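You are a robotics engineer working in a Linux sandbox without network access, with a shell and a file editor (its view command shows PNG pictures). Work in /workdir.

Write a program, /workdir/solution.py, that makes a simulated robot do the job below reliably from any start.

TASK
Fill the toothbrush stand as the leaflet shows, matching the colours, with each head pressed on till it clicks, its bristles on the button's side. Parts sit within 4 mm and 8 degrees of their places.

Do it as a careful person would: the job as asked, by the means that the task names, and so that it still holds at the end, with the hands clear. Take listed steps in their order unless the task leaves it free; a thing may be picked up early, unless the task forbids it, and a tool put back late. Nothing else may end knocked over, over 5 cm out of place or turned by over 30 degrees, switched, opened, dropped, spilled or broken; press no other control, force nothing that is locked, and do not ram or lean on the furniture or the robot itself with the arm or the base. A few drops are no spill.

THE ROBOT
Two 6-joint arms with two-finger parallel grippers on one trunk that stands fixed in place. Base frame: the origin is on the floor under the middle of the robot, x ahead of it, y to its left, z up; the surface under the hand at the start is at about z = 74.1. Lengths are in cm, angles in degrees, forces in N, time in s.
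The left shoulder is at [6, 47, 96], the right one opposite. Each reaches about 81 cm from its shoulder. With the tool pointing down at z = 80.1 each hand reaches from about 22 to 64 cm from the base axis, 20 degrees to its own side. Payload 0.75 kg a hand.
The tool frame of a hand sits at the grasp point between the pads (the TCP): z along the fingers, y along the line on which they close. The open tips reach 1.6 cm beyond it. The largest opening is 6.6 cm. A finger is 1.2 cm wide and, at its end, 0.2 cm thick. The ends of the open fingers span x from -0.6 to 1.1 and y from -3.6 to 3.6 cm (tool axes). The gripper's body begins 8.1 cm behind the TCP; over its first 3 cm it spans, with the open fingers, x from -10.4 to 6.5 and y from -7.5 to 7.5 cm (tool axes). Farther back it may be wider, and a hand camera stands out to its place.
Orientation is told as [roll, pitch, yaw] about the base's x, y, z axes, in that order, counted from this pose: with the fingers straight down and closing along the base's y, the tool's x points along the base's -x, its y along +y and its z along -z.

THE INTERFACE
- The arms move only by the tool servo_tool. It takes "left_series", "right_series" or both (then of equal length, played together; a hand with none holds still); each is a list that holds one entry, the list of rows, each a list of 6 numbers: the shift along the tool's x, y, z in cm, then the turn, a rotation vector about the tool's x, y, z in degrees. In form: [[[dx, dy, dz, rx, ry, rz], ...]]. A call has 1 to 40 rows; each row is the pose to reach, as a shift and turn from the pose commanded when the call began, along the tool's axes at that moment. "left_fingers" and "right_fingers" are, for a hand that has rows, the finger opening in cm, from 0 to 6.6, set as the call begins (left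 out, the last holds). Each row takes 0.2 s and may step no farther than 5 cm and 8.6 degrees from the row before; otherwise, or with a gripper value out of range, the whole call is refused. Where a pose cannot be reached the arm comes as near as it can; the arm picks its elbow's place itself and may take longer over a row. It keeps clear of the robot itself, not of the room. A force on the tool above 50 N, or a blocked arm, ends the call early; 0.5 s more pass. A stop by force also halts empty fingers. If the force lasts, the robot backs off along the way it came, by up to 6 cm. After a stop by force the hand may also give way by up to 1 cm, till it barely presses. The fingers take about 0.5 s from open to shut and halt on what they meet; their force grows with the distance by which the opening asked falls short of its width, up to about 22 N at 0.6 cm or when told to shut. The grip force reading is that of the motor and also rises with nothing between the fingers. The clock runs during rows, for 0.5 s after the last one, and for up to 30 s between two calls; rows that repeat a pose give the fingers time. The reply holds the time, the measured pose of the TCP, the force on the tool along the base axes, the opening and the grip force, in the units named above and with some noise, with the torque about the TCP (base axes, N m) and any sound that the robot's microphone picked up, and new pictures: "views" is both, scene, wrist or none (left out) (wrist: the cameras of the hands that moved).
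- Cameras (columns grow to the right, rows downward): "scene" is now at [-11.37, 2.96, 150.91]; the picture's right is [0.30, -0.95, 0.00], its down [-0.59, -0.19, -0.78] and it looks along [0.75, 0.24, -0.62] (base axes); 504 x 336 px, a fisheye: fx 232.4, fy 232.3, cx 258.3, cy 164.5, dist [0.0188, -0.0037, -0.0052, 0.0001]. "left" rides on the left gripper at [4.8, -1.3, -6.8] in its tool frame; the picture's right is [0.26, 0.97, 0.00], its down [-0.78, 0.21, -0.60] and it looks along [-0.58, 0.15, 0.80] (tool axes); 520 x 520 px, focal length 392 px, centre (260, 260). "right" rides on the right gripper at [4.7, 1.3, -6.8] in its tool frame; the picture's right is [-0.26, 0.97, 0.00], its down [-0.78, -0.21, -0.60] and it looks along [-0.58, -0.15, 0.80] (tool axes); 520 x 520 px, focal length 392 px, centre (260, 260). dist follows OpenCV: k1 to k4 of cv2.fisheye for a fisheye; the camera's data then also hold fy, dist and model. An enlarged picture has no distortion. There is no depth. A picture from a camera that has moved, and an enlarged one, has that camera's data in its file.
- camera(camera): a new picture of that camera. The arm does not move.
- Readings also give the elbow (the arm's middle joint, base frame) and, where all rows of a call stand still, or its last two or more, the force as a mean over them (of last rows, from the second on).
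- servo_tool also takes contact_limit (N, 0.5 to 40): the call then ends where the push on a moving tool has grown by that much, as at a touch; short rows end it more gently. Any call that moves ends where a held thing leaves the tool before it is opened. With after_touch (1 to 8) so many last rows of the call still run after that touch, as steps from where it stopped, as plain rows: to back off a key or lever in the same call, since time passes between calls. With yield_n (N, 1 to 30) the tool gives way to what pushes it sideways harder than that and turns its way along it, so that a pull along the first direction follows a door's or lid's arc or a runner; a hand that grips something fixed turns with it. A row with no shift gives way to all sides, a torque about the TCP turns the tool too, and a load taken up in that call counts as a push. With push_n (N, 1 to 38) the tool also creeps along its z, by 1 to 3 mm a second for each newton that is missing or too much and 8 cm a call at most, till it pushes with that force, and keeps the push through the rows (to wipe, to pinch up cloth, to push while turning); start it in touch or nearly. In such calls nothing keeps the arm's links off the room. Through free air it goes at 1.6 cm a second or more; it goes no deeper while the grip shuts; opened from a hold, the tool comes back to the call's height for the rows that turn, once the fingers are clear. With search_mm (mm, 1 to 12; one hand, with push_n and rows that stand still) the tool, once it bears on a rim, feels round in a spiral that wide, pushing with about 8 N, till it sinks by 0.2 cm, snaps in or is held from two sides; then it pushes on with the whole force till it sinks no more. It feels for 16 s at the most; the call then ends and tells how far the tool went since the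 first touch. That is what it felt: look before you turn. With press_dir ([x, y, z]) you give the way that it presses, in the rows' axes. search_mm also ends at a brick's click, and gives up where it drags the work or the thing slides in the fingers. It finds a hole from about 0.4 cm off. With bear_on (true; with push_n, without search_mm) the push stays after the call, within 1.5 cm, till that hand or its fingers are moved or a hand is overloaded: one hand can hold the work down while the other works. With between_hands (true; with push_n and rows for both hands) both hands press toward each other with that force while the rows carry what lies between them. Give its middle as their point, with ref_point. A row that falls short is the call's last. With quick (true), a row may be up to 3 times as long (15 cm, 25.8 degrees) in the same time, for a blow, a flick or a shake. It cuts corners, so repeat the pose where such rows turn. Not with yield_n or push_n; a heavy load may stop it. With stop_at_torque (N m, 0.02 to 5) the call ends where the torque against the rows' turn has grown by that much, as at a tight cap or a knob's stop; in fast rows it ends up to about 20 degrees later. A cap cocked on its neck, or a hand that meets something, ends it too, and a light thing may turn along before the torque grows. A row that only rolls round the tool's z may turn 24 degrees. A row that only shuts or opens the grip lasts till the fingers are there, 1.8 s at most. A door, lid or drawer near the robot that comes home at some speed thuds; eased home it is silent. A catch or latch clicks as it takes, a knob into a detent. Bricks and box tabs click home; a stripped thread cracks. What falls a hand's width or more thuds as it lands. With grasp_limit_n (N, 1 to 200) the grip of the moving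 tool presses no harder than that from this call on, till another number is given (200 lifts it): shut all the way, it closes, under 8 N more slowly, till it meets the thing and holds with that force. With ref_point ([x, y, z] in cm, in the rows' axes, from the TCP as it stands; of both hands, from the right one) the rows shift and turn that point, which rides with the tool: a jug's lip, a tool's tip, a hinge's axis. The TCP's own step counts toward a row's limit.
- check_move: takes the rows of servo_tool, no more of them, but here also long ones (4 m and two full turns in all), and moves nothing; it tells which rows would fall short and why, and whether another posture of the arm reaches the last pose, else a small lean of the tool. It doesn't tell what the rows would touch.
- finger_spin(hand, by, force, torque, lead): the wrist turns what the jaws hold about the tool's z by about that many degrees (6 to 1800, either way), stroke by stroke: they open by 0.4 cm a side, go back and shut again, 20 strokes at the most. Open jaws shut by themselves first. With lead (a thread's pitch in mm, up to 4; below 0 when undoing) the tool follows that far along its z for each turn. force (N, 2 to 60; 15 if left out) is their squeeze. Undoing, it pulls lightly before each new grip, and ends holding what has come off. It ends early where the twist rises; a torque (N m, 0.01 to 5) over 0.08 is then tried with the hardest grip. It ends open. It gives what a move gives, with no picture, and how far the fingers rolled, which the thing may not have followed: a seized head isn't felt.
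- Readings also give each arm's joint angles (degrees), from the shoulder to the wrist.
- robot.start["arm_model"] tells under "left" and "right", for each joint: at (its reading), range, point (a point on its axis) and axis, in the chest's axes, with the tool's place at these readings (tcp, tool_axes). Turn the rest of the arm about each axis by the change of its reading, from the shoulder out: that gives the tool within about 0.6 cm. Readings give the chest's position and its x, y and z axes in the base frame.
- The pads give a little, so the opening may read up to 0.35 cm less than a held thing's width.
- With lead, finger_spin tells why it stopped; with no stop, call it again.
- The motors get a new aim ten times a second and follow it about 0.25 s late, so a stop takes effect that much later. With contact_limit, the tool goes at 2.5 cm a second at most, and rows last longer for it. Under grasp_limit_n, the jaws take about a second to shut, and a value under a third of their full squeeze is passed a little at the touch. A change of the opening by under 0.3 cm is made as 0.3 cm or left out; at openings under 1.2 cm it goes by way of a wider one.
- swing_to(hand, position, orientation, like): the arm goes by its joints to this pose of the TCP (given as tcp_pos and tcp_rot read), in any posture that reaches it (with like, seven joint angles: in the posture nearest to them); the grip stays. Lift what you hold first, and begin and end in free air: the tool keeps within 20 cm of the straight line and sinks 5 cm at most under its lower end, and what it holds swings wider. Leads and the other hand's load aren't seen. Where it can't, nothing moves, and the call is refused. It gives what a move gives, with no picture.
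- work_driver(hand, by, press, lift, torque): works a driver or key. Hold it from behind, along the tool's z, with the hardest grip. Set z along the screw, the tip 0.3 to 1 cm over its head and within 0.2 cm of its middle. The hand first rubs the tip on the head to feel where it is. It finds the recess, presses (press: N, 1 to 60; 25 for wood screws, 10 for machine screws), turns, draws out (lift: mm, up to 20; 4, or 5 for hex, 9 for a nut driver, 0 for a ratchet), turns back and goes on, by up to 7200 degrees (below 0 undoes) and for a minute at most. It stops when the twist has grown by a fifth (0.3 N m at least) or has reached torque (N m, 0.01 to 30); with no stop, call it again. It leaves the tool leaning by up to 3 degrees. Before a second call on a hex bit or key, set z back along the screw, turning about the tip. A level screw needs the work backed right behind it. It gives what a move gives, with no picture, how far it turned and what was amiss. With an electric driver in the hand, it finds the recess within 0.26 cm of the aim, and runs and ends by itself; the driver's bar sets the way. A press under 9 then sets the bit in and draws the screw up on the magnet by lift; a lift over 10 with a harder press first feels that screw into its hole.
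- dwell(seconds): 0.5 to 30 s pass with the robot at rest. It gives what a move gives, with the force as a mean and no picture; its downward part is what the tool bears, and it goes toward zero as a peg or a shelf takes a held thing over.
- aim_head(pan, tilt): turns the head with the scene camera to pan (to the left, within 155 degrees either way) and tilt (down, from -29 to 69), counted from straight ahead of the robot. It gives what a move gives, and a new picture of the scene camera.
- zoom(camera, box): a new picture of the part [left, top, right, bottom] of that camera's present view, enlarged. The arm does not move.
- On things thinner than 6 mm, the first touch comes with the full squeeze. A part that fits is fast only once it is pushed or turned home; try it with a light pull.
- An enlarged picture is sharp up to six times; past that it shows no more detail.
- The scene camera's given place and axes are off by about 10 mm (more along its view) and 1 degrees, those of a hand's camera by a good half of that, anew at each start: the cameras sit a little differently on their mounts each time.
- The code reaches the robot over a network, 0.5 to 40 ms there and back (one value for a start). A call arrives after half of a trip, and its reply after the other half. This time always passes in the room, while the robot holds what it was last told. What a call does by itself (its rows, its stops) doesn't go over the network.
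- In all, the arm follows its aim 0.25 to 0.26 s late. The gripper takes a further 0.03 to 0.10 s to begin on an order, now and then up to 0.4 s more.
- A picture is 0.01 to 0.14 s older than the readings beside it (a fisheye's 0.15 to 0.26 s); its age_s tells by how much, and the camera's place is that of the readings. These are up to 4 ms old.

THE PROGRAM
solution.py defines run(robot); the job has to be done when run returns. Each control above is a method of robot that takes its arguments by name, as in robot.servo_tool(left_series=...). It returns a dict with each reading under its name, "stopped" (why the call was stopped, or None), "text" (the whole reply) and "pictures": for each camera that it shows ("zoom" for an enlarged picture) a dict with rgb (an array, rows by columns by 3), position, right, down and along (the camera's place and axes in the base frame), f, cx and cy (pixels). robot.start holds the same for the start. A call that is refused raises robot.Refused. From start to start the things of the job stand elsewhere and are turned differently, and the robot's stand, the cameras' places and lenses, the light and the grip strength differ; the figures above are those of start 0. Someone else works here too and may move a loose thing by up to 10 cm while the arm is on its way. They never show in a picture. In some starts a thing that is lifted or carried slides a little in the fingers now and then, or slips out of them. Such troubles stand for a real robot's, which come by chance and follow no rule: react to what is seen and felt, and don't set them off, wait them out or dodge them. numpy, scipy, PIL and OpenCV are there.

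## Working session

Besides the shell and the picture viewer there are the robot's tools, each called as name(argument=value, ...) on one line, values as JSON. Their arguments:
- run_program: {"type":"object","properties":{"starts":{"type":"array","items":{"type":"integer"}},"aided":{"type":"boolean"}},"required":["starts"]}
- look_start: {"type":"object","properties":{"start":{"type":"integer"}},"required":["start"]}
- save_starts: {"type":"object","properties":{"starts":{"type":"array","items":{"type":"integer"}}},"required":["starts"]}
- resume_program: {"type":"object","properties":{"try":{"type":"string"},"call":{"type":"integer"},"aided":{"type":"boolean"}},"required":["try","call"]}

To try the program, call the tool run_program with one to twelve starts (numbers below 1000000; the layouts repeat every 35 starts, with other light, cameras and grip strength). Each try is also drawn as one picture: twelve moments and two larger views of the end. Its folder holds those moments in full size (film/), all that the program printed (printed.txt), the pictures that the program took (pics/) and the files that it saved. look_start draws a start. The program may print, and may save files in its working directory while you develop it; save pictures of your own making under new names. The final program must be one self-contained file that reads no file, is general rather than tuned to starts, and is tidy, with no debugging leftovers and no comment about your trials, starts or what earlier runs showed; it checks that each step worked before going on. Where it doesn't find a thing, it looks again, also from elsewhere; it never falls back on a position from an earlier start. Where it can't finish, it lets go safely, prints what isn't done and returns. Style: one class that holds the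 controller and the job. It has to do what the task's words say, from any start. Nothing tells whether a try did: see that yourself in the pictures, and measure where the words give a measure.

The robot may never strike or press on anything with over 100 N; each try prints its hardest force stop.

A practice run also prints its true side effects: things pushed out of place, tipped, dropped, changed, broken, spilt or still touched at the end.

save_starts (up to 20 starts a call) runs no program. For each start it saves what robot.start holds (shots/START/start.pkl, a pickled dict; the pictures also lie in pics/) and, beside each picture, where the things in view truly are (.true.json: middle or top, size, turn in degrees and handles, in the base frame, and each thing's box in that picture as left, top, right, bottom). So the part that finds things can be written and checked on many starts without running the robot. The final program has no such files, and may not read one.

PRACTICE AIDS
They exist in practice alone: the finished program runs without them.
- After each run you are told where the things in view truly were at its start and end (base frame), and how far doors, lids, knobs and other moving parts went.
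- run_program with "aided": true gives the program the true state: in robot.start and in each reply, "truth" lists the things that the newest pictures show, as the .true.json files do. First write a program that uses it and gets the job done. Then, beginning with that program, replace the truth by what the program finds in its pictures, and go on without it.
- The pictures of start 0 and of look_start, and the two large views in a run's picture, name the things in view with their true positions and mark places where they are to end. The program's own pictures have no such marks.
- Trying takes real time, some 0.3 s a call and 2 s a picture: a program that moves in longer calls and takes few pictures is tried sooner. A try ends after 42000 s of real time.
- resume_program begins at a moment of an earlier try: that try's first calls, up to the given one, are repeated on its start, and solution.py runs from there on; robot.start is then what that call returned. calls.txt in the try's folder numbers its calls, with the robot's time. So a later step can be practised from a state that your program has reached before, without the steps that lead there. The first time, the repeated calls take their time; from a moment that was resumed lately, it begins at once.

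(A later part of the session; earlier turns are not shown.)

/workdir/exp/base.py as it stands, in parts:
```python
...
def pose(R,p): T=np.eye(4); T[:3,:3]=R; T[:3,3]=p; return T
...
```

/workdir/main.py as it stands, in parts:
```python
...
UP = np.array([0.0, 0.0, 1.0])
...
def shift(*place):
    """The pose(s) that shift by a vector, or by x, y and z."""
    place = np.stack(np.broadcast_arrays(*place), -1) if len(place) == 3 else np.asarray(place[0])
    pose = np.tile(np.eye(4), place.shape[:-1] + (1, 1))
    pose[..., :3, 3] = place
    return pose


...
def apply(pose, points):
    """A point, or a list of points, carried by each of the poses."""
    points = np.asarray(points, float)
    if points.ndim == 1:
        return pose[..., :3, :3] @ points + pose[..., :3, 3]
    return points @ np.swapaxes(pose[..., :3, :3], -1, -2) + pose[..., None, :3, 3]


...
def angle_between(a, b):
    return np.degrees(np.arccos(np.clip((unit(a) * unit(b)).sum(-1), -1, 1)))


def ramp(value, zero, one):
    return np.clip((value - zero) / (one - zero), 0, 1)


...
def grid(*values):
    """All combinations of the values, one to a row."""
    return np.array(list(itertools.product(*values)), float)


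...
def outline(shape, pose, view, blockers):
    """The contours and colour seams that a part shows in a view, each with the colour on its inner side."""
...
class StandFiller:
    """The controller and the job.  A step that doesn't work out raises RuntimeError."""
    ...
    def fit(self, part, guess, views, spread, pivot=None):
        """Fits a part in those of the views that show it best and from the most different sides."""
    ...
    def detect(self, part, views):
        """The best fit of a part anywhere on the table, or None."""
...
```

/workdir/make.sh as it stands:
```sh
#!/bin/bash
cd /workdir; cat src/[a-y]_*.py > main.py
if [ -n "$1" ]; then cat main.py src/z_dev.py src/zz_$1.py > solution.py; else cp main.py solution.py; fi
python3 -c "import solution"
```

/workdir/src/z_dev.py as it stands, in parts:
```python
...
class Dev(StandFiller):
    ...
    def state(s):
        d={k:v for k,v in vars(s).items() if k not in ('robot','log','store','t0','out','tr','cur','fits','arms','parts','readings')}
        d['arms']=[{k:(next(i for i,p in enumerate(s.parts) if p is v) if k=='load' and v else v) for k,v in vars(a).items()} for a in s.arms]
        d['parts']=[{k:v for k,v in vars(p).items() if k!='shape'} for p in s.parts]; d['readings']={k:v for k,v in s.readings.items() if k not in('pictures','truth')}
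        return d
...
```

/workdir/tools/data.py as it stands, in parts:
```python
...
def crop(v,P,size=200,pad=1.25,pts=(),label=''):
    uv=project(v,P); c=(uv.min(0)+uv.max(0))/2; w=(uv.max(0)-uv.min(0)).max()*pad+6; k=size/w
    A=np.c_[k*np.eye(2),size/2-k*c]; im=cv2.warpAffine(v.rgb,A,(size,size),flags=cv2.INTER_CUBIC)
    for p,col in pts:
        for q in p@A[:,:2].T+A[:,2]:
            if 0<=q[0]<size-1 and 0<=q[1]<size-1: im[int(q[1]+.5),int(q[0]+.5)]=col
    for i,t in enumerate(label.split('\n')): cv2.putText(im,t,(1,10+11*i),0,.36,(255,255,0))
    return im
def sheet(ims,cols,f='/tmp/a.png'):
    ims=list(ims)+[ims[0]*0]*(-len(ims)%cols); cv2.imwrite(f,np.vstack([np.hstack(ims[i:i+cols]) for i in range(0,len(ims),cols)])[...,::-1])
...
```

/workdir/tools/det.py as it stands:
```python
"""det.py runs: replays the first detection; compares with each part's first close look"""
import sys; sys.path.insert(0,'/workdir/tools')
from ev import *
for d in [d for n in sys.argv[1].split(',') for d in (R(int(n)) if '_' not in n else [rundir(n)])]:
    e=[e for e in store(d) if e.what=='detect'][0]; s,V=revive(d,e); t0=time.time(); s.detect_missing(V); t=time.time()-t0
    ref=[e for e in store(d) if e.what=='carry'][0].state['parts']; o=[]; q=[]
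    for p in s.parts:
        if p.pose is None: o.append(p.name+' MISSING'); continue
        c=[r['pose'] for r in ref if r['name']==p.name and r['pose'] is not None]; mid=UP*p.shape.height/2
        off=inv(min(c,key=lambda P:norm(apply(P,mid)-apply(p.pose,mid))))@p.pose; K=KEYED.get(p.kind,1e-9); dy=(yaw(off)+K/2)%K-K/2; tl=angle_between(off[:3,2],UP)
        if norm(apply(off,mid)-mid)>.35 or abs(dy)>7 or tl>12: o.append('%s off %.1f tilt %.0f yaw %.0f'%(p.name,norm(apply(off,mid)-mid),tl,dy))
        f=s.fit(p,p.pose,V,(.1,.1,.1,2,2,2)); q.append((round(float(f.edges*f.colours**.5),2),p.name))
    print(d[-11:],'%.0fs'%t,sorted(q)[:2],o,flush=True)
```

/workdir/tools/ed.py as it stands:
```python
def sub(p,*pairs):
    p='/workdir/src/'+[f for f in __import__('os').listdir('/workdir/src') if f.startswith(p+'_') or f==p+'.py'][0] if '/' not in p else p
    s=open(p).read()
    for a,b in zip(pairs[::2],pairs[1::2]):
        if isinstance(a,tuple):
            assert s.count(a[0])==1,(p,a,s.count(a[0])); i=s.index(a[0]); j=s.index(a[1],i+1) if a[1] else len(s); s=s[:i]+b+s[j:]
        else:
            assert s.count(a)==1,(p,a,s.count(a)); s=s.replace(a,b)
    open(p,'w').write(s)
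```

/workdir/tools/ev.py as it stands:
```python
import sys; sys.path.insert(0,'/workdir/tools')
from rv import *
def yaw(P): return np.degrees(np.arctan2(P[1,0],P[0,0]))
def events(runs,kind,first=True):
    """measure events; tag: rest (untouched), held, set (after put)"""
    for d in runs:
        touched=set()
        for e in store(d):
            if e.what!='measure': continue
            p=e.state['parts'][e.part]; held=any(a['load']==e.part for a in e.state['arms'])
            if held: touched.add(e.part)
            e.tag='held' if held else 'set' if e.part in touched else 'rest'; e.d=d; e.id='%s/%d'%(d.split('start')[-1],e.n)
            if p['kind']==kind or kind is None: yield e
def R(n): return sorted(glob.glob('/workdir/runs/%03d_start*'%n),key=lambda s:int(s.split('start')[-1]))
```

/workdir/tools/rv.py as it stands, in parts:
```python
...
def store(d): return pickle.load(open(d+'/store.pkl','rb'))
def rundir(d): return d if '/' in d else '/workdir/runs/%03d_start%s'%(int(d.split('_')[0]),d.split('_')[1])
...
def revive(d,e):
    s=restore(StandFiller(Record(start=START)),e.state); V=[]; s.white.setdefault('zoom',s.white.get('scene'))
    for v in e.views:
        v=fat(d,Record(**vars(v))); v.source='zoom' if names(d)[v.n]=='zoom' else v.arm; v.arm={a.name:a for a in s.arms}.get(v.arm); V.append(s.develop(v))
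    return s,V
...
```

```bash
cd /workdir; export OMP_NUM_THREADS=1 OPENBLAS_NUM_THREADS=1; grep -h "detect" runs/022_start46/dev.txt | cut -c1-200; cat > /tmp/t.py <<'EOF'
import sys; sys.path.insert(0,'/workdir/tools')
from ev import *
import main
ims=[]; fp=main.fit_part
for dd in('20_46','18_5'):
    d=rundir(dd); e=[e for e in store(d) if e.what=='detect'][0]; s,V=revive(d,e); ref=[e for e in store(d) if e.what=='carry'][0].state['parts']
    for p,r in zip(s.parts,ref): p.pose=r['pose']
    p=[p for p in s.parts if p.name=='yellow ring'][0]; p.pose=None; F=[]; U=[]; main.fit_part=lambda *a:(U.append(a[2]),fp(*a))[1]
    s.fit=lambda *a:(F.append(StandFiller.fit(s,*a)),F[-1])[1]; f=s.detect(p,V); print(dd,s.table_top,s.mat_top,f.pose[:3,3],angle_between(f.pose[:3,2],UP),[(*g.pose[:2,3].round().astype(int).tolist(),round(float(g.quality),2)) for g in F])
    for P in [f.pose]+([shift(48.6,-8.2,s.mat_top)] if dd=='20_46' else []):
        g=s.fit(p,P,V,(.4,.4,.3,5,5,5)); print(g.edges,g.colours,g.seen,g.pose[:3,3])
        ims+=[crop(v,apply(P,grid((-2,2),(-2,2),(0,1))),200,1,[(outline(p.shape,g.pose,v,[]).pixels,(0,255,0))],str(v.n)) for v in U[-1]]
sheet(ims,6)
EOF
python3 /tmp/t.py
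```

```text
#79 172s detect 31 views: 
#137 301s detect 7 views: yellow ring [ 19.85 -23.17  73.87] tilt 3.8 yaw -0
#469 803s detect 7 views: yellow ring [48.97 -8.31 73.97] tilt 19.3 yaw 1
#524 901s detect 7 views: yellow ring [48.87 -8.31 74.01] tilt 2.0 yaw 1
#580 1004s detect 7 views: yellow ring MISSING
#590 1032s detect 11 views: yellow ring [48.82 -8.34 74.05] tilt 1.3 yaw -0
#660 1164s detect 7 views: yellow ring [48.83 -8.32 74.01] tilt 1.7 yaw 0
#715 1245s detect 7 views: yellow ring [48.87 -8.32 74.01] tilt 2.4 yaw -1
#1221 1975s detect 9 views: cover [ 62.78 -15.44  74.41] tilt 90.5 yaw 105
20_46 73.2254192398149 73.9707765708777 [48.87 -8.36 73.97] 8.0934822785209 [(49, -8, 0.21), (49, -9, 0.14), (48, -8, 0.16), (49, -9, 0.17), (18, -53, 0.17), (17, -55, 0.0), (80, -25, 0.03), (17, -54, 0.0), (18, -54, 0.18), (18, -52, 0.17), (18, -52, 0.03), (17, -52, 0.0), (17, -54, 0.0), (80, -25, 0.04), (27, -17, 0.03), (83, -28, 0.02), (80, -25, 0.03), (81, -25, 0.03), (25, -13, 0.01), (67, -44, 0.02), (58, -41, 0.02), (78, -32, 0.02), (29, -53, 0.02), (26, -6, 0.01), (28, -17, 0.03), (28, -17, 0.03), (28, -17, 0.02), (67, -44, 0.03), (68, -44, 0.03), (67, -44, 0.02)]
0.36655092063878 0.5742922821874128 5.388888888888888 [48.86 -8.37 73.98]
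0.3875287838441167 0.5802806933817826 5.574074074074074 [48.78 -8.39 74.04]
18_5 73.60665247458778 74.43992345678252 [ 33.33 -18.78  74.48] 0.5091201069128583 [(33, -19, 0.35), (33, -19, 0.28), (33, -19, 0.25), (34, -19, 0.35), (17, -58, 0.0), (74, 58, 0.02), (23, 13, 0.02), (20, -58, 0.03), (20, -58, 0.02), (20, -58, 0.02), (22, -58, 0.03), (18, -58, 0.0), (74, 58, 0.02)]
0.5202938636816274 0.682570805645286 5.267857142857142 [ 33.33 -18.78  74.48]
```

View /tmp/a.png

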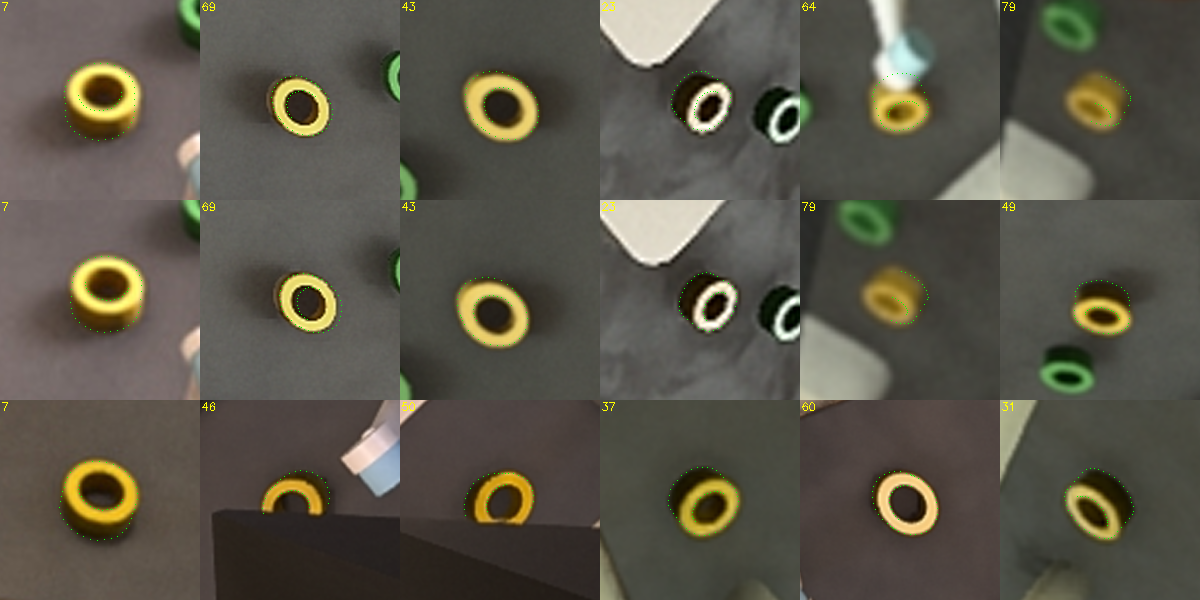

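```bash
cd /workdir; export OMP_NUM_THREADS=1 OPENBLAS_NUM_THREADS=1; cat > tools/det2.py <<'EOF'
"""det2.py runs: replays later detections and shows the best true and other candidates"""
import sys; sys.path.insert(0,'/workdir/tools')
from ev import *
for d in [d for n in sys.argv[1].split(',') for d in (R(int(n)) if '_' not in n else [rundir(n)])]:
  for e in [e for e in store(d) if e.what=='detect'][1:9]:
    s,V=revive(d,e)
    for p in [p for p in s.parts if p.pose is None][:1]:
        F=[]; s.fit=lambda *a:(F.append(StandFiller.fit(s,*a)),F[-1])[1]; f=s.detect(p,V)
        fm=lambda g:'%s e%.2f c%.2f s%.1f'%(g.pose[:2,3].round(),g.edges,g.colours,g.seen) if g else None
        print(d[-11:],e.n,len(V),p.name,fm(f),'|',fm(max((g for g in F if not f or norm(g.pose[:2,3]-f.pose[:2,3])>1+p.shape.height),key=lambda g:g.quality,default=None)),flush=True)
EOF
python3 tools/det2.py 22,20,18 | tr -s ' '
```

```text
022_start37 135 7 pink ring [ 42. -21.] e0.40 c0.62 s5.6 | None
022_start37 193 7 pink ring [ 42. -21.] e0.44 c0.72 s5.4 | None
022_start37 300 7 pink ring [ 42. -21.] e0.41 c0.69 s4.3 | [ 71. -58.] e0.10 c0.38 s2.0
022_start37 706 9 pink ring [ 42. -21.] e0.45 c0.85 s6.0 | None
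022_start40 249 9 tube [67. 14.] e0.53 c0.90 s4.1 | None
022_start42 197 7 mug [ 53. -51.] e0.51 c0.91 s1.8 | None
022_start46 137 7 yellow ring [ 20. -23.] e0.35 c0.99 s0.7 | [49. -8.] e0.43 c0.50 s4.6
022_start46 469 7 yellow ring [49. -8.] e0.40 c0.56 s4.2 | [ 24. -14.] e0.19 c0.56 s4.0
022_start46 524 7 yellow ring [49. -8.] e0.46 c0.66 s4.6 | [ 81. -54.] e0.22 c0.60 s2.0
022_start46 580 7 yellow ring [48. -8.] e0.34 c0.53 s3.7 | [ 82. -51.] e0.24 c0.59 s2.3
022_start46 590 11 yellow ring [49. -8.] e0.41 c0.57 s4.9 | [ 72. -49.] e0.14 c0.62 s6.0
022_start46 660 7 yellow ring [49. -8.] e0.42 c0.57 s3.6 | [ 78. -49.] e0.20 c0.60 s2.0
022_start46 715 7 yellow ring [49. -8.] e0.42 c0.56 s5.3 | [ 81. -54.] e0.16 c0.60 s2.0
022_start46 1221 9 cover [ 63. -15.] e0.40 c0.98 s5.3 | [52. 20.] e0.15 c0.76 s2.6
022_start48 736 9 pink ring [37. -8.] e0.54 c0.88 s5.8 | None
022_start52 676 9 mug [ 44. -41.] e0.63 c0.90 s3.4 | None
022_start52 703 9 mug [ 44. -41.] e0.59 c0.84 s4.7 | None
022_start52 732 9 mug [ 44. -41.] e0.56 c0.87 s4.1 | None
022_start54 350 7 green handle [ 47. -23.] e0.57 c0.94 s4.6 | None
/020_start7 1176 7 cover None | [ 83. -41.] e0.06 c0.50 s0.3
/020_start7 1188 11 cover None | [ 83. -41.] e0.06 c0.50 s0.3
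/020_start7 1199 15 cover None | [ 82. -41.] e0.05 c0.50 s0.4
/020_start7 1229 9 cover None | [ 82. -41.] e0.03 c0.50 s0.6
/020_start7 1241 13 cover None | [ 81. -40.] e0.03 c0.50 s1.0
/020_start7 1253 17 cover None | [ 83. -40.] e0.02 c0.50 s0.6
/020_start7 1282 9 cover None | [ 81. -41.] e0.03 c0.50 s1.0
/020_start7 1292 13 cover None | [ 83. -41.] e0.03 c0.50 s1.0
020_start18 732 7 pink ring [ 48. -24.] e0.59 c0.73 s3.5 | [18. 51.] e0.06 c0.62 s0.8
020_start40 302 7 tube [67. 14.] e0.50 c0.92 s4.1 | None
020_start40 340 7 tube [67. 14.] e0.48 c0.91 s4.2 | None
020_start40 377 7 tube [68. 15.] e0.45 c0.88 s5.2 | None
020_start40 415 7 tube [68. 15.] e0.43 c0.90 s3.8 | None
020_start40 453 7 tube [68. 15.] e0.47 c0.92 s4.6 | None
020_start40 489 7 tube [68. 16.] e0.39 c0.90 s3.7 | None
020_start40 516 9 tube [68. 16.] e0.43 c0.89 s3.7 | None
020_start40 544 9 tube [68. 16.] e0.42 c0.87 s3.0 | None
020_start44 561 7 pink ring [34. 23.] e0.49 c0.94 s3.1 | None
020_start46 138 7 yellow ring [49. -8.] e0.44 c0.57 s5.6 | [ 67. -46.] e0.19 c0.55 s3.0
020_start46 192 7 yellow ring [49. -8.] e0.38 c0.51 s4.5 | [26. -8.] e0.20 c0.59 s2.4
020_start46 252 7 yellow ring [49. -8.] e0.39 c0.60 s4.1 | [ 78. -49.] e0.23 c0.83 s1.6
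020_start46 304 7 yellow ring [49. -8.] e0.40 c0.56 s5.6 | [ 77. -49.] e0.21 c0.65 s1.7
020_start46 362 7 yellow ring [49. -8.] e0.40 c0.55 s5.4 | [ 78. -49.] e0.28 c0.63 s2.0
020_start46 419 7 yellow ring [49. -8.] e0.41 c0.53 s3.6 | [76. 57.] e0.17 c0.46 s3.0
020_start46 475 7 yellow ring [ 18. -19.] e0.51 c1.00 s0.6 | [49. -8.] e0.39 c0.61 s4.7
020_start46 2089 9 yellow ring [50. -9.] e0.52 c0.84 s5.0 | [ 82. -55.] e0.17 c1.00 s1.0
/018_start1 606 7 blue ring [ 38. -14.] e0.62 c0.84 s4.9 | None
/018_start2 329 7 pink ring [ 42. -21.] e0.36 c0.57 s3.6 | None
/018_start2 622 7 green ring [ 47. -32.] e0.57 c0.67 s3.5 | None
/018_start2 936 7 head [34. 12.] e0.53 c0.88 s3.3 | None
/018_start4 611 7 green ring [36. 3.] e0.62 c0.92 s3.2 | None
/018_start5 684 7 yellow ring [ 33. -19.] e0.58 c0.74 s4.7 | [31. 57.] e0.13 c0.35 s1.0
/018_start9 729 7 head [33. 24.] e0.48 c0.99 s3.9 | [ 41. -14.] e0.47 c0.98 s5.2
018_start10 984 7 cover [28. 11.] e0.54 c0.92 s3.8 | [ 54. -33.] e0.23 c0.71 s1.9
018_start10 1013 7 cover [28. 11.] e0.54 c0.97 s4.9 | [ 50. -37.] e0.13 c0.73 s2.9
018_start10 1043 7 cover [28. 11.] e0.56 c0.91 s5.0 | [ 61. -42.] e0.17 c0.80 s2.6
018_start10 1073 7 cover [28. 11.] e0.57 c0.93 s4.2 | [ 60. -37.] e0.03 c0.85 s2.3
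018_start10 1102 7 cover [28. 11.] e0.53 c0.94 s5.2 | [ 55. -33.] e0.17 c0.69 s2.2
018_start10 1131 7 cover [28. 11.] e0.54 c0.93 s5.4 | [ 57. -35.] e0.13 c0.68 s3.2
018_start11 876 7 head [53. 17.] e0.23 c0.71 s2.5 | [43. 5.] e0.17 c0.86 s4.4
018_start12 825 7 head [46. 11.] e0.20 c0.85 s2.6 | [46. -1.] e0.15 c0.76 s1.2
```

```bash
cd /workdir; export OMP_NUM_THREADS=1 OPENBLAS_NUM_THREADS=1; cat > /tmp/e1.py <<'EOF'
import sys; sys.path.insert(0,'/workdir/tools')
from ed import sub
sub('f', ("        fit.quality = fit.edges", "        return fit\n"), """        fit.match = fit.edges * fit.colours ** 0.5
        fit.quality = fit.match * ramp(fit.seen, 0, 0.8 if len(views) <= 3 else 3)
        fit.found = fit.match > 0.235 and fit.quality > 0.19
""",
"(4 if best.quality > 0.45 else 14 if best.quality > 0.33 else 30)", "(4 if best.quality > 0.48 else 14 if best.quality > 0.37 else 30)",
"best.quality > 0.02 else None", "best.quality > 0.04 else None")
sub('i', "fit.seen > 0.6 and not fit.found", "fit.seen > 0.6 and fit.match < 0.19")
EOF
python3 /tmp/e1.py && ./make.sh full; (timeout 560 python3 tools/det.py 22 | cut -c1-120) & (timeout 280 python3 tools/det2.py 22_46,20_46,22_42 | awk '{print $4,$5,$6,$7}' | sort | uniq -c; timeout 280 python3 tools/held.py 22 0.12 | cut -c1-200); wait
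```

```text
      1 cover [ 63. -15.]
      1 mug [ 53. -51.]
      1 yellow ring [48. -8.]
     13 yellow ring [49. -8.]
      1 yellow ring [50. -9.]
/022_start8 42s [(0.44, 'cover'), (0.47, 'cover')] []
022_start37 48s [(0.37, 'mug'), (0.4, 'cover')] []
022_start38 40s [(0.45, 'head'), (0.45, 'head')] []
022_start40 39s [(0.41, 'cover'), (0.45, 'cover')] []
022_start41 46s [(0.36, 'green ring'), (0.42, 'cover')] []
022_start42 42s [(0.31, 'pink ring'), (0.4, 'floss')] ['blue handle off 0.0 tilt 0 yaw -143']
022_start46 48s [(0.37, 'head'), (0.37, 'yellow ring')] []
022_start47 45s [(0.48, 'floss'), (0.49, 'head')] []
022_start48 44s [(0.4, 'cover'), (0.41, 'floss')] []
022_start50 46s [(0.39, 'cover'), (0.4, 'cover')] []
022_start52 47s [(0.36, 'cover'), (0.39, 'floss')] []Traceback (most recent call last):
  File "/workdir/tools/held.py", line 19, in <module>
    _,pv=between_pads(h); drop=rng.uniform(.5,min(4,p.shape.height-pv[2,3])); ang=rng.normal(0,10)
                               ~~~~~~~~~~~^^^^^^^^^^^^^^^^^^^^^^^^^^^^^^^^^^
  File "numpy/random/_generator.pyx", line 1098, in numpy.random._generator.Generator.uniform
  File "numpy/random/_common.pyx", line 635, in numpy.random._common.cont
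  File "numpy/random/_common.pyx", line 433, in numpy.random._common.check_constraint
ValueError: high - low < 0
```

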